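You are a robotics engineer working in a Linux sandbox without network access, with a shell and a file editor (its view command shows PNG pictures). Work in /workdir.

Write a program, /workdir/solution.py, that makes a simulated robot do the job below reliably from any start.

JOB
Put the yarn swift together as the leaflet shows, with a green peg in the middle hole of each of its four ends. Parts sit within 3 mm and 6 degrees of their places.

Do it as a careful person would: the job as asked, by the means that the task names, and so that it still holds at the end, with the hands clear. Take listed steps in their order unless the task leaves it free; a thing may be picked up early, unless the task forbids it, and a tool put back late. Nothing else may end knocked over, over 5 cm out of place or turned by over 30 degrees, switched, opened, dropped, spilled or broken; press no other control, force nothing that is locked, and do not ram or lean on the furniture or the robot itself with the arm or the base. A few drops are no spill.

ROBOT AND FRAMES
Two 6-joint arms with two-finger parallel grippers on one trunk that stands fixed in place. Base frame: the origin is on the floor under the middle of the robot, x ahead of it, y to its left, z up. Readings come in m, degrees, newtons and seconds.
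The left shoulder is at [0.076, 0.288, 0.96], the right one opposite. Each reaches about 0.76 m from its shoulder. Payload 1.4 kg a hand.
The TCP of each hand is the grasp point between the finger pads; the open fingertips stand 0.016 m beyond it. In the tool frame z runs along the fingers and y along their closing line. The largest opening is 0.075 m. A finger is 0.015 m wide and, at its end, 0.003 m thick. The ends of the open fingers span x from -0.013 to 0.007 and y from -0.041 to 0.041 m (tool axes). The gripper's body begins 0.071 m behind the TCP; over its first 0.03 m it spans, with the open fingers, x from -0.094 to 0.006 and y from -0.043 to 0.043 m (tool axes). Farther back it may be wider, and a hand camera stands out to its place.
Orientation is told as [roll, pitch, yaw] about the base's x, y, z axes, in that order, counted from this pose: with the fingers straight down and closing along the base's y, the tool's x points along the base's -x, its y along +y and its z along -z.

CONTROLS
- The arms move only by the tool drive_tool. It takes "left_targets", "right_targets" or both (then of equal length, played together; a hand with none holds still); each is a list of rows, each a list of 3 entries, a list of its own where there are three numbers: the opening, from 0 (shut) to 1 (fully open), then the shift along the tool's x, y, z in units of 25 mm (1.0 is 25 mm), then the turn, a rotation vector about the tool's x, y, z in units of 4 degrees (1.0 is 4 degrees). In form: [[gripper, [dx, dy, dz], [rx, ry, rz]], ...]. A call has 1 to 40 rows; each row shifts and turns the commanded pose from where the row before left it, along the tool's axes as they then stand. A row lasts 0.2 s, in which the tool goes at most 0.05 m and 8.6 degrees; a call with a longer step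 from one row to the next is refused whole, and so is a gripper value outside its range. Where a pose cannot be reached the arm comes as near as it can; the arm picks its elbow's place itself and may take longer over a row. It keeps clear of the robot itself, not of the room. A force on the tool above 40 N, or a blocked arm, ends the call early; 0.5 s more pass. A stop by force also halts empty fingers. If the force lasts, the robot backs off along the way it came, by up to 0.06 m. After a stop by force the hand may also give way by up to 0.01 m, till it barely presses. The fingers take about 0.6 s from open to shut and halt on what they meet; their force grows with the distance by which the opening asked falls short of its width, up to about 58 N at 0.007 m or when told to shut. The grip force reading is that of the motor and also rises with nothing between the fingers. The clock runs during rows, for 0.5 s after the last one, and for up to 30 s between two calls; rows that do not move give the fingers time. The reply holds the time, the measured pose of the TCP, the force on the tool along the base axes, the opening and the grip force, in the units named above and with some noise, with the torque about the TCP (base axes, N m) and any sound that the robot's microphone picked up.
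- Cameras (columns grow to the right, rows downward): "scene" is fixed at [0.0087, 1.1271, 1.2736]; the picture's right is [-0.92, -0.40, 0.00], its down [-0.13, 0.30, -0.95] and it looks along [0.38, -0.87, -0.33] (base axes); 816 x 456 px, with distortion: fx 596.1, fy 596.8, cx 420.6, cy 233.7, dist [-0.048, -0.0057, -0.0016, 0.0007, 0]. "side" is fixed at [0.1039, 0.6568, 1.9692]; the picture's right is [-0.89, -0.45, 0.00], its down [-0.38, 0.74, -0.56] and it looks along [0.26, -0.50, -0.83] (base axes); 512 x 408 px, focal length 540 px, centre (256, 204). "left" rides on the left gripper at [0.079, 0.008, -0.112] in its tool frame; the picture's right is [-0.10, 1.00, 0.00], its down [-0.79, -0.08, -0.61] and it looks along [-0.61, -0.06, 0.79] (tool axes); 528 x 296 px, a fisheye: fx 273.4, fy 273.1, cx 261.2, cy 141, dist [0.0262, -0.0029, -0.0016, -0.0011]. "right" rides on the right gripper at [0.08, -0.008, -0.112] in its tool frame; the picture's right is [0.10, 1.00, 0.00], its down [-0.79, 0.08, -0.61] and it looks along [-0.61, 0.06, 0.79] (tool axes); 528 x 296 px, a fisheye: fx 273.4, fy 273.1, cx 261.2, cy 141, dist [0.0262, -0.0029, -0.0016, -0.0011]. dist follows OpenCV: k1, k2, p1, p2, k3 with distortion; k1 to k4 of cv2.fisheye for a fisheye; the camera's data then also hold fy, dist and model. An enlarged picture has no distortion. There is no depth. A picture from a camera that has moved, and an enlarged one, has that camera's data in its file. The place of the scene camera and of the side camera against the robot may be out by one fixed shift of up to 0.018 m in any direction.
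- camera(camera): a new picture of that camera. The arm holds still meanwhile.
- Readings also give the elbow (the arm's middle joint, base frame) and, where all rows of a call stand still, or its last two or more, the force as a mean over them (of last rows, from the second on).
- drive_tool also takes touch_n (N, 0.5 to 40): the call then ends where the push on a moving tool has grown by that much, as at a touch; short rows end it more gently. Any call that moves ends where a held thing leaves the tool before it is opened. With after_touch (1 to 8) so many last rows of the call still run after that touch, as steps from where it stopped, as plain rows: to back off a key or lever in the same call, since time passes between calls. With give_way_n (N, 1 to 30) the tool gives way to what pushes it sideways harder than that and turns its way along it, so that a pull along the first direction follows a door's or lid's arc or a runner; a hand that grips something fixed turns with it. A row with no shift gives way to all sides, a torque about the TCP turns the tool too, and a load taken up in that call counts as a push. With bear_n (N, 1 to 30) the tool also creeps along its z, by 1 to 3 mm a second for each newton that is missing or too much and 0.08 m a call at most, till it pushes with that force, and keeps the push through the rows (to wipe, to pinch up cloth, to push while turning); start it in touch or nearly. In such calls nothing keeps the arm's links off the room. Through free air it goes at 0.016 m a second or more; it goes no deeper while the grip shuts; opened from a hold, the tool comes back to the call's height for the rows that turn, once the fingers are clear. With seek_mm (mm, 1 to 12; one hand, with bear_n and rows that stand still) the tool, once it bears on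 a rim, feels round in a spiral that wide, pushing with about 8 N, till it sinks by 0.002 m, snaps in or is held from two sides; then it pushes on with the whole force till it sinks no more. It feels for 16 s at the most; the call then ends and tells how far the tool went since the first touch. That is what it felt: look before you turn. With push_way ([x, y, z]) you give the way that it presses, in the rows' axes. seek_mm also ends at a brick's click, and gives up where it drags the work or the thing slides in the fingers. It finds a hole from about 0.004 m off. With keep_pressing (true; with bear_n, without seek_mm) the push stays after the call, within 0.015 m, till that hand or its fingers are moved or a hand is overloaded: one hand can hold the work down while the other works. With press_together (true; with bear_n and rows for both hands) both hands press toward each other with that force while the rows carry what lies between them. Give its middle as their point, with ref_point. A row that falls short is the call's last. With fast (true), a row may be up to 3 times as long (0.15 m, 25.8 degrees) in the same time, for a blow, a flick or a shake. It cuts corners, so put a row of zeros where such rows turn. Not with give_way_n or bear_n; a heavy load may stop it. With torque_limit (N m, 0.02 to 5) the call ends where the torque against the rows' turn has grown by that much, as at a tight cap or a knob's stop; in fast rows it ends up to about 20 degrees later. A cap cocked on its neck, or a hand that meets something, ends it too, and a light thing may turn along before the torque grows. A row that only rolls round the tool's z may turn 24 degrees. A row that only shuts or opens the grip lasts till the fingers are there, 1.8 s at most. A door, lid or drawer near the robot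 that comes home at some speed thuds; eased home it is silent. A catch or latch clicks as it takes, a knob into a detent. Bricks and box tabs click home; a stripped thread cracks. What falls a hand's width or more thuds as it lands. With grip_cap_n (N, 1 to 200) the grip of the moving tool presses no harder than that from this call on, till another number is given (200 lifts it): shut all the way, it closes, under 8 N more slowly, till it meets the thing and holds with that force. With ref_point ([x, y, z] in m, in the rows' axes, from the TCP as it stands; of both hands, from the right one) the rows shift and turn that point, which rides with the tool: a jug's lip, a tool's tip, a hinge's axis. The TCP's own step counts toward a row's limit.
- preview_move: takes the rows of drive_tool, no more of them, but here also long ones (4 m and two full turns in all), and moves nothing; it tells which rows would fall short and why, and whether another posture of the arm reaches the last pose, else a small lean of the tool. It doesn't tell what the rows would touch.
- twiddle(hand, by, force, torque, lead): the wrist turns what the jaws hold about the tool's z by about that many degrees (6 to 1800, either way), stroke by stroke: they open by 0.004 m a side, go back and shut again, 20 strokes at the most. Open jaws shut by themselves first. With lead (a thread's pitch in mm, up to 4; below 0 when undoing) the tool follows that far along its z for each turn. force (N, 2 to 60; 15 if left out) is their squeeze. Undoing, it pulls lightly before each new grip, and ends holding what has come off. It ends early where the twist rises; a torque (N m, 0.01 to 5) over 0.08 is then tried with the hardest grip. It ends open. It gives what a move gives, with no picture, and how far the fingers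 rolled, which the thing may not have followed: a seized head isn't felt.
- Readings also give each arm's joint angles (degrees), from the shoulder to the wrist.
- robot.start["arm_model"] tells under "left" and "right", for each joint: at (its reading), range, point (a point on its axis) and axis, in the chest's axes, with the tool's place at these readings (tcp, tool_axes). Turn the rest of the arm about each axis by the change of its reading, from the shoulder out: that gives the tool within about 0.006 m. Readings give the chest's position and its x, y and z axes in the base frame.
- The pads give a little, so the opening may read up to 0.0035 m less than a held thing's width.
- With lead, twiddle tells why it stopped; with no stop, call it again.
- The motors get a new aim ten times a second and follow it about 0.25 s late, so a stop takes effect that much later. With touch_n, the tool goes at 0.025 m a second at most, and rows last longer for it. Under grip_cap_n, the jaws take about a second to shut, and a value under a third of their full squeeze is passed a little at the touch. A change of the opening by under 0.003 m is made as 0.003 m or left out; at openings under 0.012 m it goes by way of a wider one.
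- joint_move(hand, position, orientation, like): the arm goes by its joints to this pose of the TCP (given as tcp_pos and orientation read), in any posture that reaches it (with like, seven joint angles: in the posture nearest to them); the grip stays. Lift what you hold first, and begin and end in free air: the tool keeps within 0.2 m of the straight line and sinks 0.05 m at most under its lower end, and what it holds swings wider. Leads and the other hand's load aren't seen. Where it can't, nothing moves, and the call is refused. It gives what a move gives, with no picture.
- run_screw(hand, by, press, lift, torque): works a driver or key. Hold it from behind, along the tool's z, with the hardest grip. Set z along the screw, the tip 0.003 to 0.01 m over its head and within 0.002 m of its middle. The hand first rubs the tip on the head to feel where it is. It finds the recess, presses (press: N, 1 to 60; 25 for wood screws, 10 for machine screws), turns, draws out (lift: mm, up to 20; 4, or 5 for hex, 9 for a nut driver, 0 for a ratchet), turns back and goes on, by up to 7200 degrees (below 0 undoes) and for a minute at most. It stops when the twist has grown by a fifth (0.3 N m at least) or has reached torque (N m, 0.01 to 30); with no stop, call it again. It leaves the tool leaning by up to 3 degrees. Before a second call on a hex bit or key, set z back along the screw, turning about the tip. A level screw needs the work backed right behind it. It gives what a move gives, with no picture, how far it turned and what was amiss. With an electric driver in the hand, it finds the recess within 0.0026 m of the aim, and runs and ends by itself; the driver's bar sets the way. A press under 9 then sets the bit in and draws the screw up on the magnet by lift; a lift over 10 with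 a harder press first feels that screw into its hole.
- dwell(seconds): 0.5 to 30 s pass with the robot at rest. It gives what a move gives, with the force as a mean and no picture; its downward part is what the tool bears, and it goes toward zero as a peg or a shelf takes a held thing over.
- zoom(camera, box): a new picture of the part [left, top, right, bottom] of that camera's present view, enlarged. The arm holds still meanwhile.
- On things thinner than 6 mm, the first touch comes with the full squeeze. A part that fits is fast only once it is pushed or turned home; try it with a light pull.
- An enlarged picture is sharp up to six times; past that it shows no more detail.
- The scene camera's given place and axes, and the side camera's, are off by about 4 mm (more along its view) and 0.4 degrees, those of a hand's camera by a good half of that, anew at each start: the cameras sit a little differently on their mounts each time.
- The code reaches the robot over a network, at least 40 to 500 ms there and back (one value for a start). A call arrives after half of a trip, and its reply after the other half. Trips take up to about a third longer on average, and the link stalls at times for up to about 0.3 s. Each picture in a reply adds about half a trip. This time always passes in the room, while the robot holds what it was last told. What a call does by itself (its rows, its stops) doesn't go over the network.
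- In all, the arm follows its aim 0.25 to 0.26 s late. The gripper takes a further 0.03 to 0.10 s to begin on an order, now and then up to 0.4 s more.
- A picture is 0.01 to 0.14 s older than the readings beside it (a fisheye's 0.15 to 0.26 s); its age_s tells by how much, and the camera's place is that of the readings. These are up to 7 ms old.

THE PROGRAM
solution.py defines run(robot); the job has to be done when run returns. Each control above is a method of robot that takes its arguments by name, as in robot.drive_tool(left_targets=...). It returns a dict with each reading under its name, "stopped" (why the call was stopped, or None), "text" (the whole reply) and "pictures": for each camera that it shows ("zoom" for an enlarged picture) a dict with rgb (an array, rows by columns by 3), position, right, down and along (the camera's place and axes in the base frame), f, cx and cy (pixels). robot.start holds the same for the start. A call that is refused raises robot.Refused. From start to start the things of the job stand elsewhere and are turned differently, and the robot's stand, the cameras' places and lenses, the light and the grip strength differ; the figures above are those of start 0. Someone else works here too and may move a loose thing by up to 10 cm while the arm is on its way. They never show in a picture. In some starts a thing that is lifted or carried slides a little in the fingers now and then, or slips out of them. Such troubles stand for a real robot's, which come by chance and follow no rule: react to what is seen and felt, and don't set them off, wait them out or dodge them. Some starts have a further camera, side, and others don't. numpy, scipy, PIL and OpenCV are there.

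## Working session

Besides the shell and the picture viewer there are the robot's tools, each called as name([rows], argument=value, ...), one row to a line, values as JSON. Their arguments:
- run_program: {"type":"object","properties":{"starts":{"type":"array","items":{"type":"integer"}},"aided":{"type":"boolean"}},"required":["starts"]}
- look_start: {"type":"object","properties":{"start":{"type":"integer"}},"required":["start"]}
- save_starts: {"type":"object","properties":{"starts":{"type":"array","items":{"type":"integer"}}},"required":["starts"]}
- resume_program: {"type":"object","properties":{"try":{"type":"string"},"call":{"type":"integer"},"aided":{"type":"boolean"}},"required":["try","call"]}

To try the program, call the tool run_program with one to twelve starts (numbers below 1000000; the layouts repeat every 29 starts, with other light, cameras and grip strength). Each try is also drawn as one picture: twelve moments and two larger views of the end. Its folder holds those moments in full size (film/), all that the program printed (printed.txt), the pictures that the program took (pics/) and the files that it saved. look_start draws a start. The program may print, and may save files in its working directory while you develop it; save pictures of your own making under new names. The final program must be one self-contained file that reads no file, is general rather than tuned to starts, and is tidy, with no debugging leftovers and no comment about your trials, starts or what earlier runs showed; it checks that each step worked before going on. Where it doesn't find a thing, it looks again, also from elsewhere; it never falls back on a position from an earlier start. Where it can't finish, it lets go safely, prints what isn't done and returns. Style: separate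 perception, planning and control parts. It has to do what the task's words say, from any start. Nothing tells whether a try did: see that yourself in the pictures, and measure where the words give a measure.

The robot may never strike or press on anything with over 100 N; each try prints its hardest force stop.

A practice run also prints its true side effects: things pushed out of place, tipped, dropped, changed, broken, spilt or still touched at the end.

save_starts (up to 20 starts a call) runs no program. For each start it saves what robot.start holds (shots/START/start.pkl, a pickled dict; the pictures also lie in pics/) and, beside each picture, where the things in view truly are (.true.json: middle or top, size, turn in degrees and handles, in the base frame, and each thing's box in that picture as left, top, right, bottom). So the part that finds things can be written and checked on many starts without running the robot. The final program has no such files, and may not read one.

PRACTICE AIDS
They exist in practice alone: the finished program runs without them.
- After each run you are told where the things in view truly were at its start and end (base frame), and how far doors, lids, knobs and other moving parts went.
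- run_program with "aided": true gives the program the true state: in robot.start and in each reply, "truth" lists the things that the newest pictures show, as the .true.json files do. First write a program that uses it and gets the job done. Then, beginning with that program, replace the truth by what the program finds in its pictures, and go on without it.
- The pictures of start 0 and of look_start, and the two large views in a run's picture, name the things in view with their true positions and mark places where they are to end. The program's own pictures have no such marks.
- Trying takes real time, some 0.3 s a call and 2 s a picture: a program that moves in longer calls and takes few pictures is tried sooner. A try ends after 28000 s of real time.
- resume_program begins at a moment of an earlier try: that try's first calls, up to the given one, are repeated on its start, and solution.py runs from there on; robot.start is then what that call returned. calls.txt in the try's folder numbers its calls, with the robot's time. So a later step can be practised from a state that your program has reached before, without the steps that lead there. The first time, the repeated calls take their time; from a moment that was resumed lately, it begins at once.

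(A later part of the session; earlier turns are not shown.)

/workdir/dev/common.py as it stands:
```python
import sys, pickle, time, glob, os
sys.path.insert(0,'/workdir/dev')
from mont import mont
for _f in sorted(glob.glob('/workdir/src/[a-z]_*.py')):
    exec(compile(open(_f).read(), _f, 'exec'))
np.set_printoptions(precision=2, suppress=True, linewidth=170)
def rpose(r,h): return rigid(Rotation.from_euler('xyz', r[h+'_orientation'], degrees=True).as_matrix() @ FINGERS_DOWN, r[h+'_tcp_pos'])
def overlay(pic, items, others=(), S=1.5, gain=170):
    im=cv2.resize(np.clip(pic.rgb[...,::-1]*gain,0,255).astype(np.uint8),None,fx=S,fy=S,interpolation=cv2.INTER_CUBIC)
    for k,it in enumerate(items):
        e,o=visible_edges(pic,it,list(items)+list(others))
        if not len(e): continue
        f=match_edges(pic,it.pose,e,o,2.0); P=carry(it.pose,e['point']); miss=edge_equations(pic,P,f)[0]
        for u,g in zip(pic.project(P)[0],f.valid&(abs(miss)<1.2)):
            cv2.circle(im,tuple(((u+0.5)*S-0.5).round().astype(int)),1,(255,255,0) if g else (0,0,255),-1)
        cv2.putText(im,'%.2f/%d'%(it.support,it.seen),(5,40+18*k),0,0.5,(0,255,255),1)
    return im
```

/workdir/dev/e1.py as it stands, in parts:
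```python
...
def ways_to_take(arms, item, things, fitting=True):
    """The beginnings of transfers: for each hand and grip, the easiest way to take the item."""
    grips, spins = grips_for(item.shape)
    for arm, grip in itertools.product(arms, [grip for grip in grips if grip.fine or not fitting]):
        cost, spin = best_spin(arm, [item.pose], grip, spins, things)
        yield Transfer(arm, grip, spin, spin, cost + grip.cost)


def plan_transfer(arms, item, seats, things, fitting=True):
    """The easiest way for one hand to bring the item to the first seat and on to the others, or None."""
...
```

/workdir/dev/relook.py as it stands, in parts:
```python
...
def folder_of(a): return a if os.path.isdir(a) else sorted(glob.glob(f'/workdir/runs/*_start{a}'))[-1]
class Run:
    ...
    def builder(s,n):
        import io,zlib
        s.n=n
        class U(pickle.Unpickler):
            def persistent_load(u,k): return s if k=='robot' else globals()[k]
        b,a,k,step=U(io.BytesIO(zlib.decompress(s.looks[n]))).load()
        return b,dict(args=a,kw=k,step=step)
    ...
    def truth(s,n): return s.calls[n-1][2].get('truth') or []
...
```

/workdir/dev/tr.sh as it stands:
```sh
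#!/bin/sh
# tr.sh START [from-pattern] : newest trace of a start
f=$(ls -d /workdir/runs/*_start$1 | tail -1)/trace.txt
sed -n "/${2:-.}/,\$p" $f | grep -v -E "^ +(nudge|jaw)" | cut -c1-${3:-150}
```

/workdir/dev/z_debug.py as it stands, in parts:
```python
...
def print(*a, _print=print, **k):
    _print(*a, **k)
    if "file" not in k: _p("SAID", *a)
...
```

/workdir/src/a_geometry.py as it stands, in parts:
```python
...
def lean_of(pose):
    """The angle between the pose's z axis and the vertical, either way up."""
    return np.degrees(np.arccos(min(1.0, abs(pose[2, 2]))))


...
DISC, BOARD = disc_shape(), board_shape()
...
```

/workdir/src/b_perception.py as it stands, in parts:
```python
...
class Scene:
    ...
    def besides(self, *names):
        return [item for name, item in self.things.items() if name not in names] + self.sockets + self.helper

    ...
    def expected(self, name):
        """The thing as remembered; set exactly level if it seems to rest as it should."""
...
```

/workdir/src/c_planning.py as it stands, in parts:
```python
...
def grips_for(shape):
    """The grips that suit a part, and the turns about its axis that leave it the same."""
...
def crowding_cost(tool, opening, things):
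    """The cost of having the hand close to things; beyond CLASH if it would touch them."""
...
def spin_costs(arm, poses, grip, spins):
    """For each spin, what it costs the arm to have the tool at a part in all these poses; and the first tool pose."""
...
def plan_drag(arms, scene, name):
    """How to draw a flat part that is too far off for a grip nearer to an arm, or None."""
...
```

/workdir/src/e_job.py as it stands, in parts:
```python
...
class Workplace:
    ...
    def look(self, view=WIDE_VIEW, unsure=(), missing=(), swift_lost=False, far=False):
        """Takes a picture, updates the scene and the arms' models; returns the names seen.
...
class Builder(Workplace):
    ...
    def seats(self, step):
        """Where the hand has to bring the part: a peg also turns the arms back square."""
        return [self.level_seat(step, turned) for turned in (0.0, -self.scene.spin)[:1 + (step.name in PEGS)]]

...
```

```bash
cd /workdir; dev/tr.sh 35 "STEP .* peg" 150 | grep -v -E "^ +\[" | head -130
```

```text
STEP fourth peg #167 seat [0.346 0.133 0.788] yaw -59 errors [-0.1 0.3 -0.3 4.1 -0.3 2.0][16 4 -2] [0.0 -0.0 0.1 -6.7 -2.1 3.0][-28 4 3]
TAKE fourth peg #167 t=252.2 right tilt 28 x0 spins 15 120 cost 2 at [0.443 -0.161 0.764]
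  #171 r p399 p498 ba62 ft97 lo99 up98 W[-2 -1] grasp[1.1 -0.4 104.1][1.1 -0.1 -0.1]
  #173 r p397 p494 ba95 ft96 lo99 up99 W[-2 -1] grasp[-0.7 -2.1 63.4][-0.1 -0.1 0.0]
  #175 r p299 p396 p498 ba57 lo99 up98 W[-1 -1] grasp[-0.8 1.2 -0.6][0.1 0.3 0.1]
  #178 r p299 p399 p495 ba63 ft87 lo99 up99 W[-1 -1] h11.8 m[15.4 -307.2] l0.7 t0.0 above11.4
  #180 r p497 ft74 lo99 up99 W[-0 -0] h113.0 m[-2.5 0.4] l1.4 t0.0 above114.9
   > plug_in
  #181 r p490 W[0 -2] h113.0 m[-2.3 0.5] l1.4 t0.0 above114.8
  #182 r p497 ft83 lo99 up99 W[-0 -0] h112.6 m[-2.4 0.1] l1.3 t0.0 above114.2
  #184 r p491 lo99 W[-1 -1] h40.2 m[2.4 -0.4] l1.1 t0.0 above41.7
  #186 r p486 lo99 W[-0 -0] h19.9 m[-0.8 1.0] l0.9 t0.0 above21.5
  #188 r p486 lo99 W[-1 -0] h19.2 m[1.8 0.4] l0.4 t0.0 above20.6
  #190 r p492 lo99 W[-1 -0] h17.0 m[-1.1 -1.2] l1.0 t0.0 above18.3
  #192 r p489 lo99 W[-2 1] h17.2 m[0.1 -0.5] l0.7 t0.0 above18.4
  #194 r p492 lo99 W[-2 1] h14.8 m[0.3 0.1] l0.5 t0.0 above15.9
  #196 r p494 lo99 W[-2 0] h11.1 m[-0.3 -0.1] l0.7 t0.0 above12.1
  #198 r p488 lo99 W[-1 -0] h8.4 m[-0.1 0.2] l0.8 t0.0 above9.5
  #200 r p488 lo99 W[-0 -0] h6.0 m[-0.4 -0.0] l0.5 t0.0 above7.2
  #202 r p484 lo99 W[-2 1] h2.5 m[-0.3 -0.0] l0.5 t0.0 above3.5
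  #204 r p486 lo99 W[-1 1] h1.7 m[0.2 -0.0] l0.4 t0.0 above2.6
   > let_go
  #207 r p499 ba99 ft91 lo99 up99 W[-1 1] h0.5 m[-0.1 -0.1] l0.2 t0.0
STEP second peg #207 seat [0.490 0.100 0.788] yaw 31 errors [-0.1 0.3 -0.3 4.1 -0.3 1.9][16 4 -2] [-0.0 0.3 0.0 -6.8 -2.0 3.1][-28 4 4]
TAKE second peg #207 t=317.6 left tilt 28 x0 spins 300 285 cost 2 at [0.343 -0.161 0.764]
  #211 l p199 p299 p376 lo99 W[-2 -1] grasp[-1.6 5.1 104.0][0.7 -0.4 0.6]
  #213 l p199 p299 p395 lo99 W[-1 -1] grasp[-1.2 -1.1 61.1][0.1 -0.5 -0.2]
  #215 l p279 W[-1 -1] grasp[-0.7 -1.7 1.5][-0.3 1.2 -0.2]
  #218 l p199 p286 p393 W[-1 -3] h9.9 m[144.7 -260.8] l1.8 t0.0 above9.9 hand[2.9 0.1 1.0][-0.1 -3.2 0.2]
  #220 l p289 ba62 lo99 up98 W[0 1] h120.6 m[-2.5 -4.0] l0.9 t0.0 above119.6
   > plug_in
  #221 l p284 lo99 W[0 2] h120.6 m[-3.2 -3.3] l2.5 t0.0 above120.6
  #222 l p286 lo99 up99 W[0 2] h121.6 m[-4.2 -3.7] l2.4 t0.0 above120.8
  #224 l p283 up99 W[0 1] h42.2 m[-1.0 0.1] l0.2 t0.0 above41.5
  #226 l p282 up99 W[-0 -0] h24.7 m[-0.6 3.0] l0.9 t0.0 above24.2
  #228 l p284 up99 W[-0 1] h19.4 m[-2.0 -1.4] l1.0 t0.0 above18.9
  #230 l p283 up99 W[0 1] h20.3 m[0.7 -1.5] l0.1 t0.0 above20.0
  #232 l p284 up99 W[0 1] h20.3 m[1.1 1.7] l0.4 t0.0 above19.9
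  #234 l p283 up99 W[-0 0] h19.1 m[-1.7 1.2] l0.2 t0.0 above18.7
  #236 l p284 up99 W[-1 -0] h20.4 m[0.9 0.2] l0.4 t0.0 above20.0
  #238 l p284 up99 W[-1 0] h18.7 m[-1.2 -0.6] l0.3 t0.0 above18.2
  #240 l p284 up99 W[-1 -0] h18.5 m[-0.1 -0.1] l0.1 t0.0 above18.4
  #242 l p283 up99 W[-1 -0] h17.5 m[1.6 0.2] l0.6 t0.0 above17.0
  #244 l p282 up99 W[-1 0] h17.1 m[-1.1 0.3] l0.3 t0.0 above16.8
  #246 l p289 up99 W[-0 0] h18.5 m[2.3 -1.5] l0.1 t0.0 above18.2
  #248 l p284 up99 W[-0 1] h18.2 m[-0.6 -0.2] l0.3 t0.0 above18.2
  #250 l p278 up99 W[0 1] h16.4 m[-0.8 -0.2] l0.5 t0.0 above16.0
  #252 l p286 up99 W[-0 2] h15.9 m[-1.4 -0.1] l1.3 t0.0 above15.5
  #254 l p296 up99 W[0 1] h13.4 m[-1.3 -0.0] l1.1 t0.0 above13.6
  #256 l p297 up99 W[-0 0] h11.6 m[-0.7 0.4] l0.4 t0.0 above11.2 spin-1.4
  #258 l p297 up99 W[-0 1] h8.1 m[-0.7 0.4] l0.5 t0.0 above7.3 spin-1.7
  #260 l p298 up99 W[0 1] h6.0 m[-1.0 0.1] l0.3 t0.0 above5.9 hand[-1.2 -0.1 4.0][0.5 2.5 0.2]
  #262 l p298 up99 W[-0 1] h5.9 m[-0.8 0.5] l1.7 t0.0 above3.5 hand[-1.2 -0.1 4.0][0.8 2.5 0.2]
  #264 l p298 up99 W[-0 1] h5.8 m[-0.8 0.3] l1.0 t0.0 above4.2 hand[-1.2 -0.1 4.0][0.5 2.5 0.2]
  #266 l p298 up99 W[-0 2] h5.8 m[-0.8 0.4] l0.8 t0.0 above4.5 hand[-1.1 -0.1 4.0][0.8 2.5 0.2]
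  #268 l p297 up99 W[-1 1] h5.7 m[-0.8 0.4] l0.5 t0.0 above5.1 hand[-1.2 -0.1 4.0][0.8 2.5 0.2]
  #270 l p298 up99 W[-0 1] h5.6 m[-0.7 0.3] l1.1 t0.0 above3.5 hand[-1.1 -0.1 4.0][0.7 2.5 0.2]
  #272 l p298 up99 W[-0 1] h5.6 m[-0.8 0.3] l0.5 t0.0 above5.1 hand[-1.1 -0.1 4.0][0.8 2.5 0.2]
  #274 l p298 up99 W[-1 2] h5.5 m[-0.8 0.4] l1.8 t0.0 above2.2 hand[-1.2 -0.1 4.0][0.7 2.5 0.2]
  #276 l p299 up99 W[-0 1] h5.4 m[-0.9 0.2] l1.1 t0.0 above3.5 hand[-1.2 -0.1 4.0][0.5 2.5 0.2]
  #278 l p299 up99 W[-1 1] h5.3 m[-0.9 0.2] l1.1 t0.0 above3.1 hand[-1.2 -0.2 4.0][0.5 2.6 0.2]
  #280 l p299 up99 W[-1 0] h5.3 m[-0.8 0.1] l0.6 t0.0 above4.5 hand[-1.2 -0.2 4.0][0.4 2.6 0.2]
  #282 l p299 up99 W[-0 2] h5.2 m[-0.7 0.4] l2.4 t0.0 above1.5 hand[-1.2 -0.2 4.0][0.5 2.6 0.2]
  #284 l p299 up99 W[-1 1] h5.1 m[-0.8 0.1] l0.7 t0.0 above3.8 hand[-1.2 -0.2 4.0][0.5 2.6 0.2]
  #286 l p299 up99 W[0 2] h5.2 m[-0.9 0.2] l0.7 t0.0 above4.8 hand[-1.2 -0.2 4.0][0.6 2.6 0.2]
  #288 l p299 up99 W[0 2] h5.1 m[-0.9 0.4] l1.9 t0.0 above2.0 hand[-1.2 -0.2 4.0][0.5 2.6 0.2]
  #290 l p299 up99 W[-0 1] h5.1 m[-0.8 0.3] l1.5 t0.0 above2.9 hand[-1.2 -0.2 4.0][0.5 2.6 0.2]
  #292 l p299 up99 W[-0 2] h5.0 m[-0.8 0.3] l0.7 t0.0 above4.0 hand[-1.2 -0.2 4.0][0.5 2.6 0.2]
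  #294 l p299 up99 W[0 1] h5.1 m[-0.8 0.4] l0.8 t0.0 above4.6 hand[-1.2 -0.1 4.0][0.7 2.6 0.2]
  #296 l p299 up99 W[-0 1] h5.0 m[-0.7 0.4] l1.6 t0.0 above2.2 hand[-1.2 -0.1 4.0][0.6 2.6 0.2]
  #298 l p299 up99 W[-0 1] h5.0 m[-0.8 0.3] l0.8 t0.0 above3.6 hand[-1.2 -0.2 4.0][0.5 2.6 0.2]
  #300 l p299 up99 W[-0 2] h5.0 m[-0.8 0.3] l0.8 t0.0 above3.6 hand[-1.2 -0.2 4.0][0.4 2.6 0.2]
  #302 l p299 up99 W[-0 1] h5.0 m[-0.8 0.4] l1.2 t0.0 above3.5 hand[-1.2 -0.2 4.0][0.7 2.6 0.2]
  #304 l p299 up99 W[-0 2] h4.9 m[-0.8 0.4] l1.3 t0.0 above2.7 hand[-1.2 -0.2 4.0][0.5 2.6 0.2]
  #306 l p299 up99 W[-1 1] h4.9 m[-0.9 0.2] l0.6 t0.0 above4.6 hand[-1.3 -0.2 4.0][0.5 2.7 0.2]
  #308 l p299 up99 W[-0 1] h4.8 m[-0.8 0.4] l1.9 t0.0 above1.7 hand[-1.2 -0.2 4.0][0.5 2.6 0.2]
  #310 l p299 up99 W[-0 1] h4.8 m[-0.8 0.3] l1.2 t0.0 above2.9 hand[-1.2 -0.2 4.0][0.4 2.7 0.2]
  #312 l p299 up99 W[-0 1] h4.8 m[-0.8 0.3] l1.1 t0.0 above3.1 hand[-1.2 -0.2 4.0][0.4 2.6 0.2]
  #314 l p299 up99 W[-1 1] h4.8 m[-0.8 0.3] l1.2 t0.0 above2.9 hand[-1.2 -0.2 4.0][0.4 2.7 0.2]
  #316 l p299 up99 W[0 2] h4.7 m[-0.9 0.3] l1.1 t0.0 above3.3 hand[-1.3 -0.2 4.0][0.5 2.8 0.2]
  #318 l p299 up99 W[-1 1] h4.7 m[-0.8 0.2] l0.7 t0.0 above5.2 hand[-1.2 -0.2 4.0][0.5 2.7 0.2]
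  #320 l p299 up99 W[-1 1] h4.7 m[-0.8 0.2] l1.6 t0.0 above2.1 hand[-1.2 -0.2 3.9][0.4 2.7 0.2]
  #322 l p299 up99 W[-1 1] h4.6 m[-0.8 0.1] l0.7 t0.0 above4.4 hand[-1.3 -0.2 4.0][0.4 2.7 0.2]
  #324 l p299 up99 W[-0 1] h4.6 m[-0.8 0.4] l2.0 t0.0 above1.4 hand[-1.2 -0.2 4.0][0.5 2.7 0.2]
  #326 l p299 up99 W[-0 2] h4.6 m[-0.9 0.3] l1.0 t0.0 above3.2 hand[-1.4 -0.2 4.0][0.4 2.9 0.2]
  #328 l p299 up99 W[-0 2] h4.6 m[-0.8 0.4] l1.2 t0.0 above3.3 hand[-1.3 -0.2 4.0][0.6 2.8 0.2]
  #330 l p299 up99 W[-0 2] h4.6 m[-0.8 0.3] l1.2 t0.0 above3.1 hand[-1.3 -0.2 4.0][0.5 2.8 0.2]
  #332 l p299 up99 W[-0 3] h4.5 m[-0.9 0.3] l1.0 t0.0 above2.9 hand[-1.4 -0.2 4.0][0.5 2.9 0.2]
  #334 l p299 up99 W[-1 1] h4.5 m[-0.9 0.4] l1.7 t0.0 above2.2 hand[-1.4 -0.2 4.0][0.5 2.8 0.2]
  #336 l p299 up99 W[-0 3] h4.4 m[-0.7 0.3] l0.9 t0.0 above3.0 hand[-1.4 -0.2 4.0][0.5 2.8 0.2]
  #338 l p299 up99 W[-1 1] h4.5 m[-0.9 0.2] l0.8 t0.0 above3.9 hand[-1.4 -0.2 4.0][0.4 2.8 0.2]
  #340 l p299 up99 W[-1 1] h4.4 m[-0.8 0.4] l2.1 t0.0 above1.1 hand[-1.4 -0.2 4.0][0.5 2.8 0.2]
  #342 l p299 up99 W[-1 1] h4.3 m[-0.8 0.2] l0.8 t0.0 above3.8 hand[-1.4 -0.2 4.0][0.4 2.8 0.2]
  #344 l p299 up99 W[-1 1] h4.3 m[-0.8 0.4] l1.6 t0.0 above2.0 hand[-1.3 -0.2 4.0][0.7 2.8 0.2]
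  #346 l p299 up99 W[0 2] h4.3 m[-0.9 0.3] l1.5 t0.0 above2.4 hand[-1.4 -0.2 4.0][0.5 2.9 0.2]
  #348 l p299 up99 W[-0 2] h4.2 m[-0.8 0.3] l1.4 t0.0 above1.9 hand[-1.3 -0.2 4.0][0.5 2.8 0.2]
  #350 l p299 up99 W[-1 1] h4.1 m[-0.7 0.1] l0.9 t0.0 above4.9 hand[-1.3 -0.2 4.0][0.4 2.8 0.2] spin-1.1
  #352 l p299 up99 W[0 2] h4.2 m[-0.9 0.3] l1.2 t0.0 above2.6 hand[-1.4 -0.2 4.0][0.4 2.9 0.2]
  #354 l p299 up99 W[0 2] h4.2 m[-0.9 0.3] l1.2 t0.0 above2.8 hand[-1.4 -0.2 4.0][0.4 2.9 0.2]
  #356 l p299 up99 W[0 2] h4.1 m[-0.9 0.3] l1.4 t0.0 above2.1 hand[-1.4 -0.2 4.0][0.5 2.8 0.2]
  #358 l p299 up99 W[-1 2] h4.1 m[-0.9 0.1] l1.1 t0.0 above2.9 hand[-1.4 -0.2 4.0][0.4 2.8 0.2]
  #360 l p299 up99 W[-0 3] h4.0 m[-0.8 0.2] l1.2 t0.0 above2.4 hand[-1.4 -0.2 4.0][0.5 2.9 0.2]
  #362 l p299 up99 W[-0 2] h4.1 m[-0.9 0.1] l0.9 t0.0 above3.5 hand[-1.4 -0.2 4.0][0.4 2.9 0.2]
  #364 l p299 up99 W[-0 2] h4.0 m[-0.8 0.2] l1.5 t0.0 above1.5 hand[-1.4 -0.2 4.0][0.4 2.9 0.2]
  #366 l p299 up99 W[-1 1] h4.0 m[-0.8 0.2] l1.5 t0.0 above2.1 hand[-1.4 -0.2 4.0][0.4 2.8 0.2]
  #368 l p299 up99 W[-0 2] h3.9 m[-0.8 0.2] l1.4 t0.0 above2.3 hand[-1.4 -0.2 4.0][0.5 2.9 0.2]
  #370 l p299 up99 W[-1 1] h3.9 m[-0.8 0.1] l1.1 t0.0 above2.4 hand[-1.4 -0.2 4.0][0.4 2.9 0.2]
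  #372 l p299 up99 W[-0 2] h3.8 m[-0.8 0.2] l1.2 t0.0 above1.9 hand[-1.4 -0.2 4.0][0.4 2.9 0.2]
  #374 l p299 up99 W[-1 1] h3.9 m[-0.9 0.2] l1.2 t0.0 above2.8 hand[-1.4 -0.2 4.0][0.4 2.9 0.2]
  #376 l p299 up99 W[0 2] h3.9 m[-0.9 0.2] l1.1 t0.0 above2.5 hand[-1.4 -0.2 4.0][0.4 2.9 0.2]
  #378 l p299 up99 W[-0 1] h3.9 m[-0.9 0.3] l1.3 t0.0 above2.4 hand[-1.4 -0.2 4.0][0.5 2.9 0.2]
  #380 l p299 up99 W[0 3] h3.8 m[-0.8 0.2] l1.0 t0.0 above2.5 hand[-1.4 -0.2 4.0][0.4 2.9 0.2]
SAID Not finished: the second peg would not go in.
   !! 383 stopped in row 6 (left hand): the arm was blocked; the commanded pose is now the measured one
SAID The hands are not parked: the left hand was stopped (stopped in row 6 (left hand): the arm was blocked; the commanded pose is now the measured on
END real 1017s cpu 71s calls 383
```

```bash
cd /workdir/dev; cat > t61.py <<'E'
from relook import *
R=Run(folder_of(sys.argv[1]))
for n in range(int(sys.argv[2]),int(sys.argv[3])):
    name,kw,r=R.calls[n-1]
    if name=='zoom':
        print(n,' | '.join('%s %s %s'%(t['name'][-9:],np.round(np.array(t.get('centre',t.get('top')))*1000,1),t.get('turn',t.get('yaw'))) for t in R.truth(n) if any(k in t['name'] for k in sys.argv[4].split(','))))
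E
python3 t61.py 35 244 290 peg,arm; python3 relook.py s35 250 258 300 ; sed -n '/#256 /,/#272 /p' ../runs/040_start35/trace.txt | cut -c1-140
```

```text
244 swift arm [401.  44. 779.] -59.0 | swift arm [402.  44. 779.] 31.0 |  yarn peg [489. 100. 840.] -71.0 |  yarn peg [ 344. -260.  798.] -90.0 |  yarn peg [347. 134. 822.] -42.0 |  yarn peg [ 444. -259.  798.] -90.0 | peg board [ 444. -219.  752.] -90.0
246 swift arm [401.  44. 779.] -59.0 | swift arm [402.  44. 779.] 31.0 |  yarn peg [491.  97. 841.] -71.0 |  yarn peg [ 344. -260.  798.] -90.0 |  yarn peg [347. 134. 822.] -42.0 |  yarn peg [ 444. -259.  798.] -90.0 | peg board [ 444. -219.  752.] -90.0
248 swift arm [401.  44. 779.] -59.0 | swift arm [402.  44. 779.] 31.0 |  yarn peg [490.  99. 841.] -71.0 |  yarn peg [ 344. -260.  798.] -90.0 |  yarn peg [347. 134. 822.] -42.0 |  yarn peg [ 444. -259.  798.] -90.0 | peg board [ 444. -219.  752.] -90.0
250 swift arm [401.  44. 779.] -59.0 | swift arm [402.  44. 779.] 31.0 |  yarn peg [489. 100. 839.] -71.0 |  yarn peg [ 344. -260.  798.] -90.0 |  yarn peg [347. 134. 822.] -42.0 |  yarn peg [ 444. -259.  798.] -90.0 | peg board [ 444. -219.  752.] -90.0
252 swift arm [401.  44. 779.] -59.0 | swift arm [402.  44. 779.] 31.0 |  yarn peg [490.  99. 838.] -71.0 |  yarn peg [ 344. -260.  798.] -90.0 |  yarn peg [347. 134. 822.] -42.0 |  yarn peg [ 444. -259.  798.] -90.0 | peg board [ 444. -219.  752.] -90.0
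254 swift arm [401.  44. 779.] -59.0 | swift arm [401.  44. 779.] 31.0 |  yarn peg [490.  99. 836.] -71.0 |  yarn peg [ 344. -260.  798.] -90.0 |  yarn peg [347. 134. 822.] -42.0 |  yarn peg [ 444. -259.  798.] -90.0 | peg board [ 444. -219.  752.] -90.0
256 swift arm [401.  44. 779.] -59.0 | swift arm [402.  44. 779.] 31.0 |  yarn peg [490.  99. 834.] -71.0 |  yarn peg [ 344. -260.  798.] -90.0 |  yarn peg [347. 134. 822.] -42.0 |  yarn peg [ 444. -259.  798.] -90.0 | peg board [ 444. -219.  752.] -90.0
258 swift arm [401.  44. 779.] -59.0 | swift arm [402.  44. 779.] 30.0 |  yarn peg [490.  99. 830.] -71.0 |  yarn peg [ 344. -260.  798.] -90.0 |  yarn peg [347. 134. 822.] -43.0 |  yarn peg [ 444. -259.  798.] -90.0 | peg board [ 444. -219.  752.] -90.0
260 swift arm [401.  44. 779.] -59.0 | swift arm [401.  44. 779.] 31.0 |  yarn peg [489. 100. 828.] -71.0 |  yarn peg [ 344. -260.  798.] -90.0 |  yarn peg [347. 134. 822.] -43.0 |  yarn peg [ 444. -259.  798.] -90.0 | peg board [ 444. -219.  752.] -90.0
262 swift arm [402.  44. 779.] -59.0 | swift arm [402.  44. 780.] 31.0 |  yarn peg [489. 100. 826.] -70.0 |  yarn peg [ 344. -260.  798.] -90.0 |  yarn peg [347. 134. 822.] -43.0 |  yarn peg [ 444. -259.  798.] -90.0 | peg board [ 444. -219.  752.] -90.0
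264 swift arm [402.  44. 779.] -59.0 | swift arm [402.  44. 779.] 31.0 |  yarn peg [489. 100. 827.] -70.0 |  yarn peg [ 344. -260.  798.] -90.0 |  yarn peg [347. 134. 822.] -43.0 |  yarn peg [ 444. -259.  798.] -90.0 | peg board [ 444. -219.  752.] -90.0
266 swift arm [402.  44. 779.] -59.0 | swift arm [402.  44. 779.] 31.0 |  yarn peg [490. 101. 827.] -70.0 |  yarn peg [ 344. -260.  798.] -90.0 |  yarn peg [347. 134. 822.] -43.0 |  yarn peg [ 444. -259.  798.] -90.0 | peg board [ 444. -219.  752.] -90.0
268 swift arm [402.  44. 779.] -59.0 | swift arm [402.  44. 779.] 31.0 |  yarn peg [490. 101. 828.] -70.0 |  yarn peg [ 344. -260.  798.] -90.0 |  yarn peg [347. 134. 822.] -43.0 |  yarn peg [ 444. -259.  798.] -90.0 | peg board [ 444. -219.  752.] -90.0
270 swift arm [402.  44. 779.] -59.0 | swift arm [402.  44. 779.] 32.0 |  yarn peg [489. 102. 827.] -70.0 |  yarn peg [ 344. -260.  798.] -90.0 |  yarn peg [347. 134. 822.] -43.0 |  yarn peg [ 444. -259.  798.] -90.0 | peg board [ 444. -219.  752.] -90.0
272 swift arm [402.  44. 779.] -59.0 | swift arm [402.  44. 779.] 32.0 |  yarn peg [489. 102. 828.] -70.0 |  yarn peg [ 344. -260.  798.] -90.0 |  yarn peg [347. 134. 822.] -42.0 |  yarn peg [ 444. -259.  798.] -90.0 | peg board [ 444. -219.  752.] -90.0
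274 swift arm [402.  44. 779.] -59.0 | swift arm [402.  44. 780.] 32.0 |  yarn peg [490. 101. 825.] -70.0 |  yarn peg [ 344. -260.  798.] -90.0 |  yarn peg [347. 134. 822.] -42.0 |  yarn peg [ 444. -259.  798.] -90.0 | peg board [ 444. -219.  752.] -90.0
276 swift arm [402.  44. 779.] -58.0 | swift arm [402.  44. 780.] 32.0 |  yarn peg [489. 102. 826.] -70.0 |  yarn peg [ 344. -260.  798.] -90.0 |  yarn peg [347. 134. 822.] -42.0 |  yarn peg [ 444. -259.  798.] -90.0 | peg board [ 444. -219.  752.] -90.0
278 swift arm [402.  44. 779.] -58.0 | swift arm [402.  44. 780.] 32.0 |  yarn peg [489. 101. 826.] -70.0 |  yarn peg [ 344. -260.  798.] -90.0 |  yarn peg [347. 134. 822.] -42.0 |  yarn peg [ 444. -259.  798.] -90.0 | peg board [ 444. -219.  752.] -90.0
280 swift arm [402.  44. 779.] -58.0 | swift arm [402.  44. 779.] 31.0 |  yarn peg [490. 101. 827.] -70.0 |  yarn peg [ 344. -260.  798.] -90.0 |  yarn peg [347. 134. 822.] -42.0 |  yarn peg [ 444. -259.  798.] -90.0 | peg board [ 444. -219.  752.] -90.0
282 swift arm [402.  44. 779.] -59.0 | swift arm [402.  44. 780.] 31.0 |  yarn peg [489. 101. 824.] -70.0 |  yarn peg [ 344. -260.  798.] -90.0 |  yarn peg [347. 134. 822.] -42.0 |  yarn peg [ 444. -259.  798.] -90.0 | peg board [ 444. -219.  752.] -90.0
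284 swift arm [402.  44. 779.] -59.0 | swift arm [402.  44. 779.] 31.0 |  yarn peg [490. 101. 826.] -70.0 |  yarn peg [ 344. -260.  798.] -90.0 |  yarn peg [347. 134. 822.] -42.0 |  yarn peg [ 444. -259.  798.] -90.0 | peg board [ 444. -219.  752.] -90.0
286 swift arm [402.  44. 779.] -59.0 | swift arm [402.  44. 779.] 31.0 |  yarn peg [489. 101. 827.] -71.0 |  yarn peg [ 344. -260.  798.] -90.0 |  yarn peg [347. 134. 822.] -42.0 |  yarn peg [ 444. -259.  798.] -90.0 | peg board [ 444. -219.  752.] -90.0
288 swift arm [402.  44. 779.] -59.0 | swift arm [402.  44. 780.] 31.0 |  yarn peg [489. 101. 824.] -71.0 |  yarn peg [ 344. -260.  798.] -90.0 |  yarn peg [347. 134. 822.] -42.0 |  yarn peg [ 444. -259.  798.] -90.0 | peg board [ 444. -219.  752.] -90.0
250 ['second peg', 'upper arm'] 5 0.78/128 | 0.78/128 | 0.27/119 | 0.78/128 0.00/4 1.00/156 | 0.78/128 1.00/156
258 ['second peg', 'upper arm'] 3 0.97/104 | 0.97/104 0.00/7 1.00/166 | 0.97/104 1.00/166
300 ['second peg', 'upper arm'] 3 1.00/96 | 1.00/97 1.00/9 1.00/169 | 1.00/97 1.00/169
  #256 l p297 up99 W[-0 0] h11.6 m[-0.7 0.4] l0.4 t0.0 above11.2 spin-1.4
     nudge err[0.9 -0.2 0.1] lag[2.8 -2.2 0.9] F[-0 0 0] w14.6
  #258 l p297 up99 W[-0 1] h8.1 m[-0.7 0.4] l0.5 t0.0 above7.3 spin-1.7
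     nudge err[1.8 -2.1 2.3] lag[2.7 -3.0 2.1] F[1 -1 -0] w14.6
  #260 l p298 up99 W[0 1] h6.0 m[-1.0 0.1] l0.3 t0.0 above5.9 hand[-1.2 -0.1 4.0][0.5 2.5 0.2]
     nudge err[1.1 -1.5 1.7] lag[1.8 -2.2 0.3] F[5 -2 1] w14.6
  #262 l p298 up99 W[-0 1] h5.9 m[-0.8 0.5] l1.7 t0.0 above3.5 hand[-1.2 -0.1 4.0][0.8 2.5 0.2]
     nudge err[0.9 -1.1 -0.1] lag[1.8 -1.4 -0.4] F[-1 -0 -1] w14.6
  #264 l p298 up99 W[-0 1] h5.8 m[-0.8 0.3] l1.0 t0.0 above4.2 hand[-1.2 -0.1 4.0][0.5 2.5 0.2]
     nudge err[0.9 -1.1 0.9] lag[1.6 -1.5 0.4] F[0 -1 -0] w14.6
  #266 l p298 up99 W[-0 2] h5.8 m[-0.8 0.4] l0.8 t0.0 above4.5 hand[-1.1 -0.1 4.0][0.8 2.5 0.2]
     nudge err[1.2 -1.8 1.3] lag[1.5 -1.9 0.7] F[2 -0 -0] w14.6
  #268 l p297 up99 W[-1 1] h5.7 m[-0.8 0.4] l0.5 t0.0 above5.1 hand[-1.2 -0.1 4.0][0.8 2.5 0.2]
     nudge err[0.7 -0.5 2.0] lag[1.2 -1.1 -0.1] F[-0 -2 0] w14.6
  #270 l p298 up99 W[-0 1] h5.6 m[-0.7 0.3] l1.1 t0.0 above3.5 hand[-1.1 -0.1 4.0][0.7 2.5 0.2]
     nudge err[0.6 -1.7 0.9] lag[1.0 -1.8 -1.3] F[-1 -0 -1] w14.6
  #272 l p298 up99 W[-0 1] h5.6 m[-0.8 0.3] l0.5 t0.0 above5.1 hand[-1.1 -0.1 4.0][0.8 2.5 0.2]
```

View /workdir/dev/m1.png

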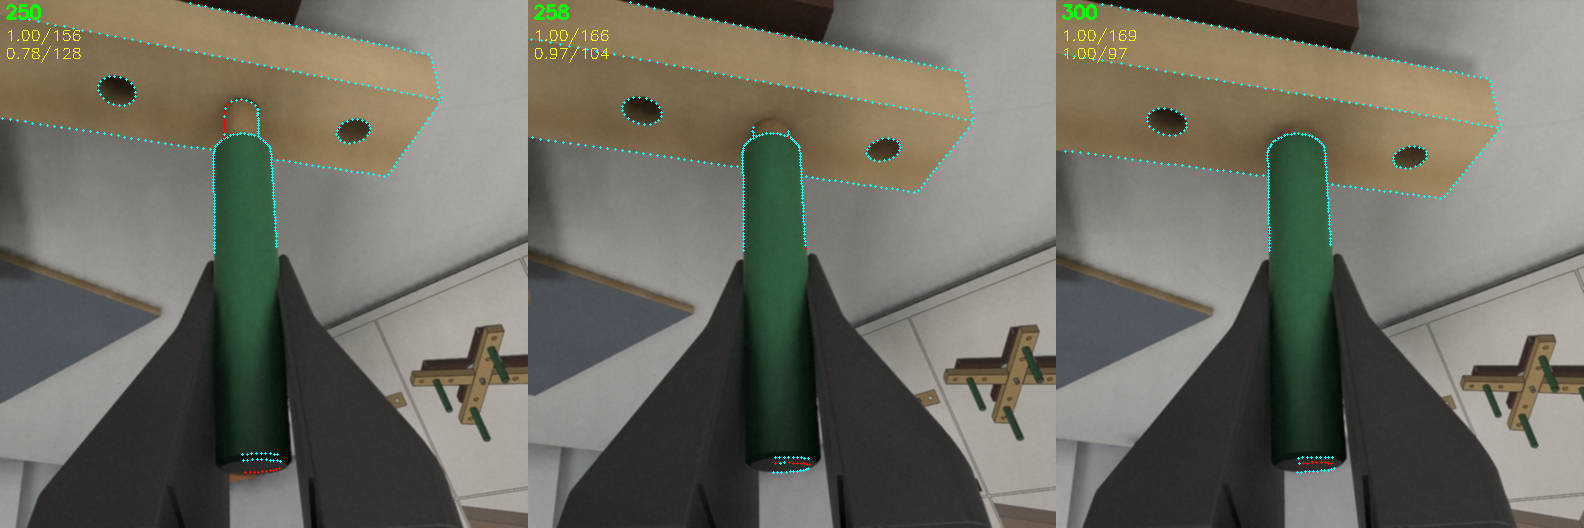

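```bash
cd /workdir/dev; cat > t62.py <<'E'
from relook import *
R=Run(folder_of('39'))
print([k for k in R.looks if k<0])
b,L=R.builder(-40); sc=b.scene; step=L['step']
for n,i in sc.things.items(): print(n,np.round(i.place,3))
item=sc.things['disc']; things=sc.besides('disc')
for t in ways_to_take(b.arms,item,things,False): print(t.arm.side,round(lean_of(t.grip.tool)),t.spin,round(t.cost))
print(plan_drag(b.arms,sc,'disc'))
E
python3 t62.py
```

```text
[-12, -40]
one board [ 0.42 -0.41  0.74]
base [ 0.35 -0.07  0.75]
first peg [ 0.43 -0.44  0.76]
second peg [ 0.42 -0.34  0.76]
third peg [ 0.33 -0.45  0.76]
fourth peg [ 0.32 -0.35  0.76]
disc [ 0.54 -0.35  0.75]
other board [0.39 0.23 0.75]
cross foot [ 0.35 -0.07  0.75]
lower arm [0.39 0.23 0.76]
upper arm [0.39 0.31 0.76]Traceback (most recent call last):
  File "/workdir/dev/t62.py", line 7, in <module>
    for t in ways_to_take(b.arms,item,things,False): print(t.arm.side,round(lean_of(t.grip.tool)),t.spin,round(t.cost))
                                                                                                         ~~~~~^^^^^^^^
OverflowError: cannot convert float infinity to integer
```

View /workdir/runs/040_start39/film.png

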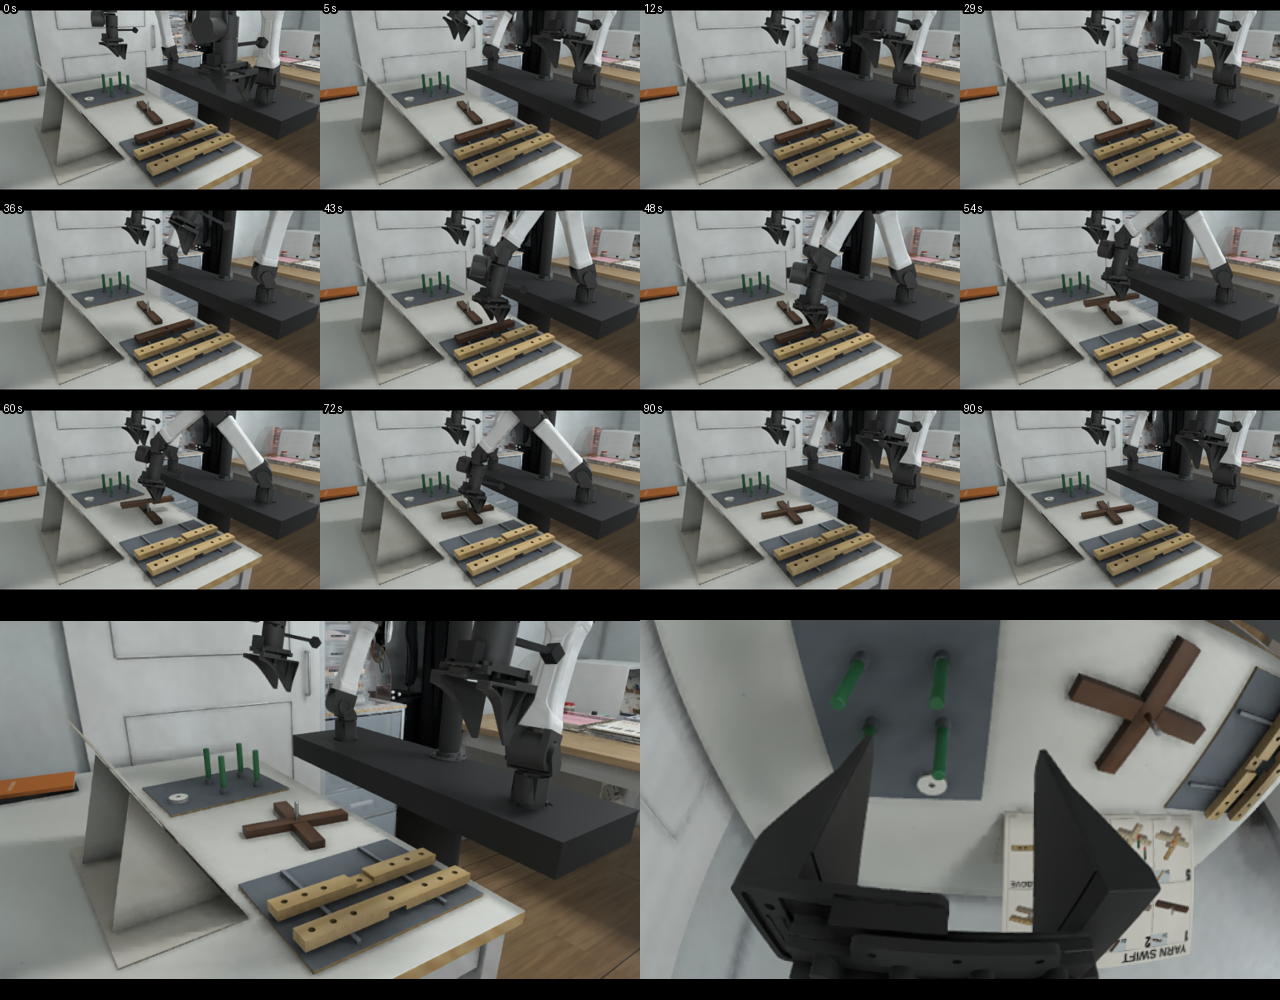

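```bash
cd /workdir/dev; sed -i 's/t.spin,round(t.cost))/t.spin,"%.0f"%t.cost)/' t62.py; cat >> t62.py <<'E'
arm=b.arms[1]; print(arm.side)
for g in grips_for(DISC)[0]:
    c,tools=spin_costs(arm,[item.pose],g,range(0,360,15))
    print(round(lean_of(g.tool)),' '.join('%d:%.0f/%.0f'%(s,ci,crowding_cost(t,g.opening,things)) for s,ci,t in zip(range(0,360,15),c,tools) if np.isfinite(ci)))
print(plan_transfer(b.arms,item,b.seats(step),things))
E
python3 t62.py | tail -26
```

```text
lower arm [0.39 0.23 0.76]
upper arm [0.39 0.31 0.76]
left 5 0.0 inf
left 15 0.0 inf
left 22 0.0 inf
left 28 0.0 inf
left 35 0.0 inf
left 42 0.0 inf
left 47 0.0 inf
right 5 75 215
right 15 75 215
right 22 60 216
right 28 60 218
right 35 60 221
right 42 60 225
right 47 60 229
None
right
5 0:9/222 15:9/221 30:9/218 45:9/214 60:9/210 75:9/206 90:10/207 105:29/210 240:39/216 255:13/212 270:10/212 285:10/216 300:10/219 315:10/222 330:10/223 345:10/223
15 0:0/222 15:0/221 30:1/218 45:1/214 60:3/210 75:7/206 90:14/207 105:38/211 255:18/211 270:8/212 285:4/216 300:2/219 315:1/221 330:1/223 345:0/223
22 0:0/223 15:0/221 30:1/218 45:1/215 60:2/211 75:7/207 90:18/207 255:23/211 270:8/212 285:2/216 300:1/219 315:1/221 330:1/223 345:0/223
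28 0:0/223 15:0/221 30:1/218 45:1/215 60:1/211 75:6/207 90:25/208 255:29/211 270:8/211 285:2/215 300:1/219 315:1/221 330:1/223 345:0/223
35 0:0/223 15:0/221 30:1/218 45:1/215 60:1/211 75:7/207 90:36/208 255:43/211 270:9/211 285:2/215 300:1/218 315:1/221 330:1/223 345:0/223
42 0:0/223 15:0/221 30:1/219 45:1/215 60:1/212 75:8/208 270:13/211 285:2/215 300:1/218 315:1/221 330:0/222 345:0/223
47 0:0/223 15:0/221 30:1/219 45:1/216 60:1/212 75:10/208 270:16/211 285:2/215 300:1/218 315:1/221 330:0/222 345:0/223
None
```

```bash
cd /workdir/dev; cat >> t62.py <<'E'
print((item.place*1000).round(1),lean_of(item.pose),item.remoteness,(sc.expected('disc').place*1000).round(1),(sc.things['one board'].place*1000).round(1),lean_of(sc.things['one board'].pose))
print([t['centre'] for t in R.truth(3) if 'disc' in t['name']])
for n in (3,6,9,12,15,17,19,22,24):
    bb,seen,f,q=R.look(n); i=bb.scene.things['disc']; print(n,'disc' in seen,(i.place*1000).round(1),round(lean_of(i.pose),1),round(i.remoteness,2),(bb.scene.things['one board'].place*1000).round(1))
E
python3 t62.py | tail -11; sed -n 1,60p ../src/b_perception.py | head -120
```

```text
[ 539.4 -352.5  746.9] 0.41291710380853686 0.7157283065854757 [ 539.4 -352.5  746.9] [ 417.1 -405.2  745.5] 0.4404171521086206
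[[0.538, -0.352, 0.752]]
3 True [ 533.  -354.1  746.4] 0.4 0.77 [ 409.7 -404.6  745.5]
6 False [ 533.  -354.1  746.4] 0.4 0.77 [ 409.7 -404.6  745.5]
9 True [ 535.8 -355.3  746.9] 0.4 0.72 [ 413.3 -407.1  745.5]
12 False [ 537.3 -353.7  746.9] 0.4 0.72 [ 414.8 -405.9  745.5]
15 False [ 539.5 -351.9  746.9] 0.4 0.72 [ 417.3 -404.8  745.5]
17 False [ 539.5 -352.   746.9] 0.4 0.72 [ 417.2 -404.8  745.5]
19 False [ 539.2 -352.3  746.9] 0.4 0.72 [ 416.9 -405.   745.5]
22 False [ 539.3 -352.3  746.9] 0.4 0.72 [ 417.  -405.   745.5]
24 False [ 540.1 -351.7  746.9] 0.4 0.72 [ 418.  -404.7  745.5]
# ======================================================================================
# Perception
# ======================================================================================

GRIPPER_GREY = 0.25     # the fingers' brightness where the table's is 1
SURE_SUPPORT, FARTHEST_VIEW = 0.76, 0.85    # what it takes to believe in a thing at first sight
MAP_STEP = 0.002
MAP_X, MAP_Y = np.arange(0.15, 0.95, MAP_STEP), np.arange(-0.75, 0.75, MAP_STEP)


def ramp(values, zero, one):
    return np.clip((values - zero) / (one - zero), 0, 1)


def likeness(rgb, colour):
    """How much each white-balanced pixel looks like the colour class, from 0 to 1."""
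    logs = np.log(np.maximum(rgb, 0) + 0.01)
    red, blue, light = logs[..., 0] - logs[..., 1], logs[..., 2] - logs[..., 1], rgb[..., 1]
    if colour == WOOD:
        return ramp(blue, -0.1, -0.25) * ramp(red, -0.1, 0.03) * ramp(red + 0.35 * blue, 0.2, 0.12) \
            * ramp(light, 0.2, 0.35)
    if colour == DARK:
        return ramp(red, 0.05, 0.18) * ramp(red + 0.35 * blue, 0.04, 0.11) * ramp(light, 0.8, 0.55)
    if colour == GREEN:
        return ramp(red, -0.15, -0.35) * ramp(blue, -0.03, -0.15)
    if colour == SHADED:
        return np.maximum(likeness(rgb, GREEN), ramp(light, 0.34, 0.24))
    if colour == SLATE:
        return ramp(blue - red, -0.2, -0.05) * ramp(red, -0.35, -0.2) * ramp(light, 0.8, 0.6)
    grey = ramp(np.hypot(red, blue), 0.22, 0.12)
    return grey * ramp(light, 0.25, 0.5) if colour == WHITE else grey * ramp(light, 1.0, 0.5)


def likenesses(rgb, colours):
    """The likeness of each column of pixels to its own colour class."""
    like = np.zeros(rgb.shape[:2])
    for colour in set(colours):
        like[:, colours == colour] = likeness(rgb[:, colours == colour], colour)
    return like


def whiteness(rgb):
    """Like the white class, but only where it is well lit."""
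    return likeness(rgb, WHITE) * ramp(rgb[..., 1], 0.55, 0.9)


def camera_pose(shot):
    axes = np.array([shot["right"], shot["down"], shot["along"]]).T
    left, _, right = np.linalg.svd(axes)
    return rigid(left @ right, shot["position"])


class Picture:
    """An enlarged, distortion-free picture of a hand camera, placed in the room."""

    def __init__(self, shot, mount, tool, doubt, opening, gains=None):
        self.tool, self.pose, self.doubt = tool, tool @ mount, doubt
        self.focal, self.centre = shot["f"], np.array([shot["cx"], shot["cy"]]) - 0.5
        raw = cv2.GaussianBlur(shot["rgb"].astype(np.float32), (0, 0), 0.6)
        self.size = np.array(raw.shape[1::-1])
```

```bash
cd /workdir; cp -r src bak/src_9; grep -n "class Item" -A32 src/*.py | cut -d- -f3- | head -50; grep -n "plan_transfer\|best_spin\|spin_costs\|plan_relay" src/*.py dev/*.py | cut -c1-170
```

```text
src/b_perception.py:119:class Item:
    """A part at a pose; spread tells how far it may be from there."""
    shape: Shape
    pose: np.ndarray
    spread: np.ndarray = field(default_factory=lambda: spread(5, 3, 2, 4))
    held: bool = False
    pivot: np.ndarray = field(default_factory=lambda: np.zeros(3))  # the point that it would turn about
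    support: float = 0.0    # the share of its outline that the picture bears out
    merit: float = 0.0      # edge points borne out around its middle, less those that are not
    seen: int = 0           # outline points in view
    remoteness: float = 0.0     # of the view that it was seen in
    leaning: np.ndarray = None  # the further step, in its own axes, that the picture alone asks for
    doubt: np.ndarray = None    # the covariance of that step

    @property
    def place(self):
        return self.pose[:3, 3]

    @property
    def reach(self):
        """How far from the item's edges to look for those of the picture."""
        if self.held:
            return 1.6 * self.spread[2]
        return np.clip(1.6 * self.spread[1], 0.004, 0.03 if self.shape is BOARD else 0.014 if self.shape.boxes else 0.01)

    @property
    def found(self):
        return self.seen >= 25 and self.support >= 0.55

    def moved(self, motion):
        return replace(self, pose=motion @ self.pose)


src/c_planning.py:85:def spin_costs(arm, poses, grip, spins):
src/c_planning.py:94:def best_spin(arm, poses, grip, spins, things):
src/c_planning.py:96:    costs, tools = spin_costs(arm, poses, grip, spins)
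src/c_planning.py:108:        cost, spin = best_spin(arm, [item.pose], grip, spins, things)
src/c_planning.py:112:def plan_transfer(arms, item, seats, things, fitting=True):
src/c_planning.py:117:            cost, spin = best_spin(take.arm, seats, take.grip, grips_for(item.shape)[1], things)
src/c_planning.py:129:            for spin, cost, tool in zip(spins, *spin_costs(arm, [seat], grip, spins)) if cost < reach_cost(12)]
src/c_planning.py:167:        transfer = plan_transfer(arms, peg, [seats[seat]], things)
src/c_planning.py:182:def plan_relay(arms, scene, name, seats):
src/c_planning.py:193:    onward = [plan_transfer(arms, replace(item, pose=place), seats, things) for place in places]
src/c_planning.py:196:        transfer = cost < best[0] and plan_transfer(arms, item, [places[k]], things, fitting=False)
src/c_planning.py:269:            transfer = plan_transfer(arms, base, [sites[k]], scene.besides("base"))
src/e_job.py:304:        plan = plans[0] if plans else plan_transfer(self.arms, scene.things[name], seats, scene.besides(name))
src/e_job.py:306:            relay = plan_relay(self.arms, scene, name, seats)
src/e_job.py:357:            load.plan.seat_spin = best_spin(self.hand.arm, self.seats(step), load.plan.grip, grips_for(shape)[1],
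dev/e1.py:52:between('c_planning.py','def best_spin(','def table_points(','''def spin_costs(arm, poses, grip, spins):
dev/e1.py:61:def best_spin(arm, poses, grip, spins, things):
dev/e1.py:63:    costs, tools = spin_costs(arm, poses, grip, spins)
dev/e1.py:75:        cost, spin = best_spin(arm, [item.pose], grip, spins, things)
dev/e1.py:79:def plan_transfer(arms, item, seats, things, fitting=True):
dev/e1.py:84:            cost, spin = best_spin(take.arm, seats, take.grip, grips_for(item.shape)[1], things)
dev/e1.py:96:            for spin, cost, tool in zip(spins, *spin_costs(arm, [seat], grip, spins)) if cost < reach_cost(12)]
dev/e1.py:134:        transfer = plan_transfer(arms, peg, [seats[seat]], things)
dev/e2.py:5:('''        plan = plan_transfer(self.arms, scene.things[name], seats, scene.besides(name))
dev/e2.py:7:        plan = plans[0] if plans else plan_transfer(self.arms, scene.things[name], seats, scene.besides(name))
dev/e2.py:43:            load.plan.seat_spin = best_spin(self.hand.arm, self.seats(step), load.plan.grip, grips_for(shape)[1],
dev/t45.py:10:        it=sc.things[n]; p=plan_transfer(arms,it,[seat],sc.besides(n))
dev/t45.py:12:            t0=time.time(); r=plan_relay(arms,sc,n,[seat])
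dev/t52.py:19:            p=plan_transfer(b.arms,sc.things[s.name],[seat],sc.besides(s.name)); o+='%s%.0f c%.0f'%(p.arm.side[0],lean_of(p.grip.tool),p.cost)
dev/t62.py:11:    c,tools=spin_costs(arm,[item.pose],g,range(0,360,15))
dev/t62.py:13:print(plan_transfer(b.arms,item,b.seats(step),things))
```

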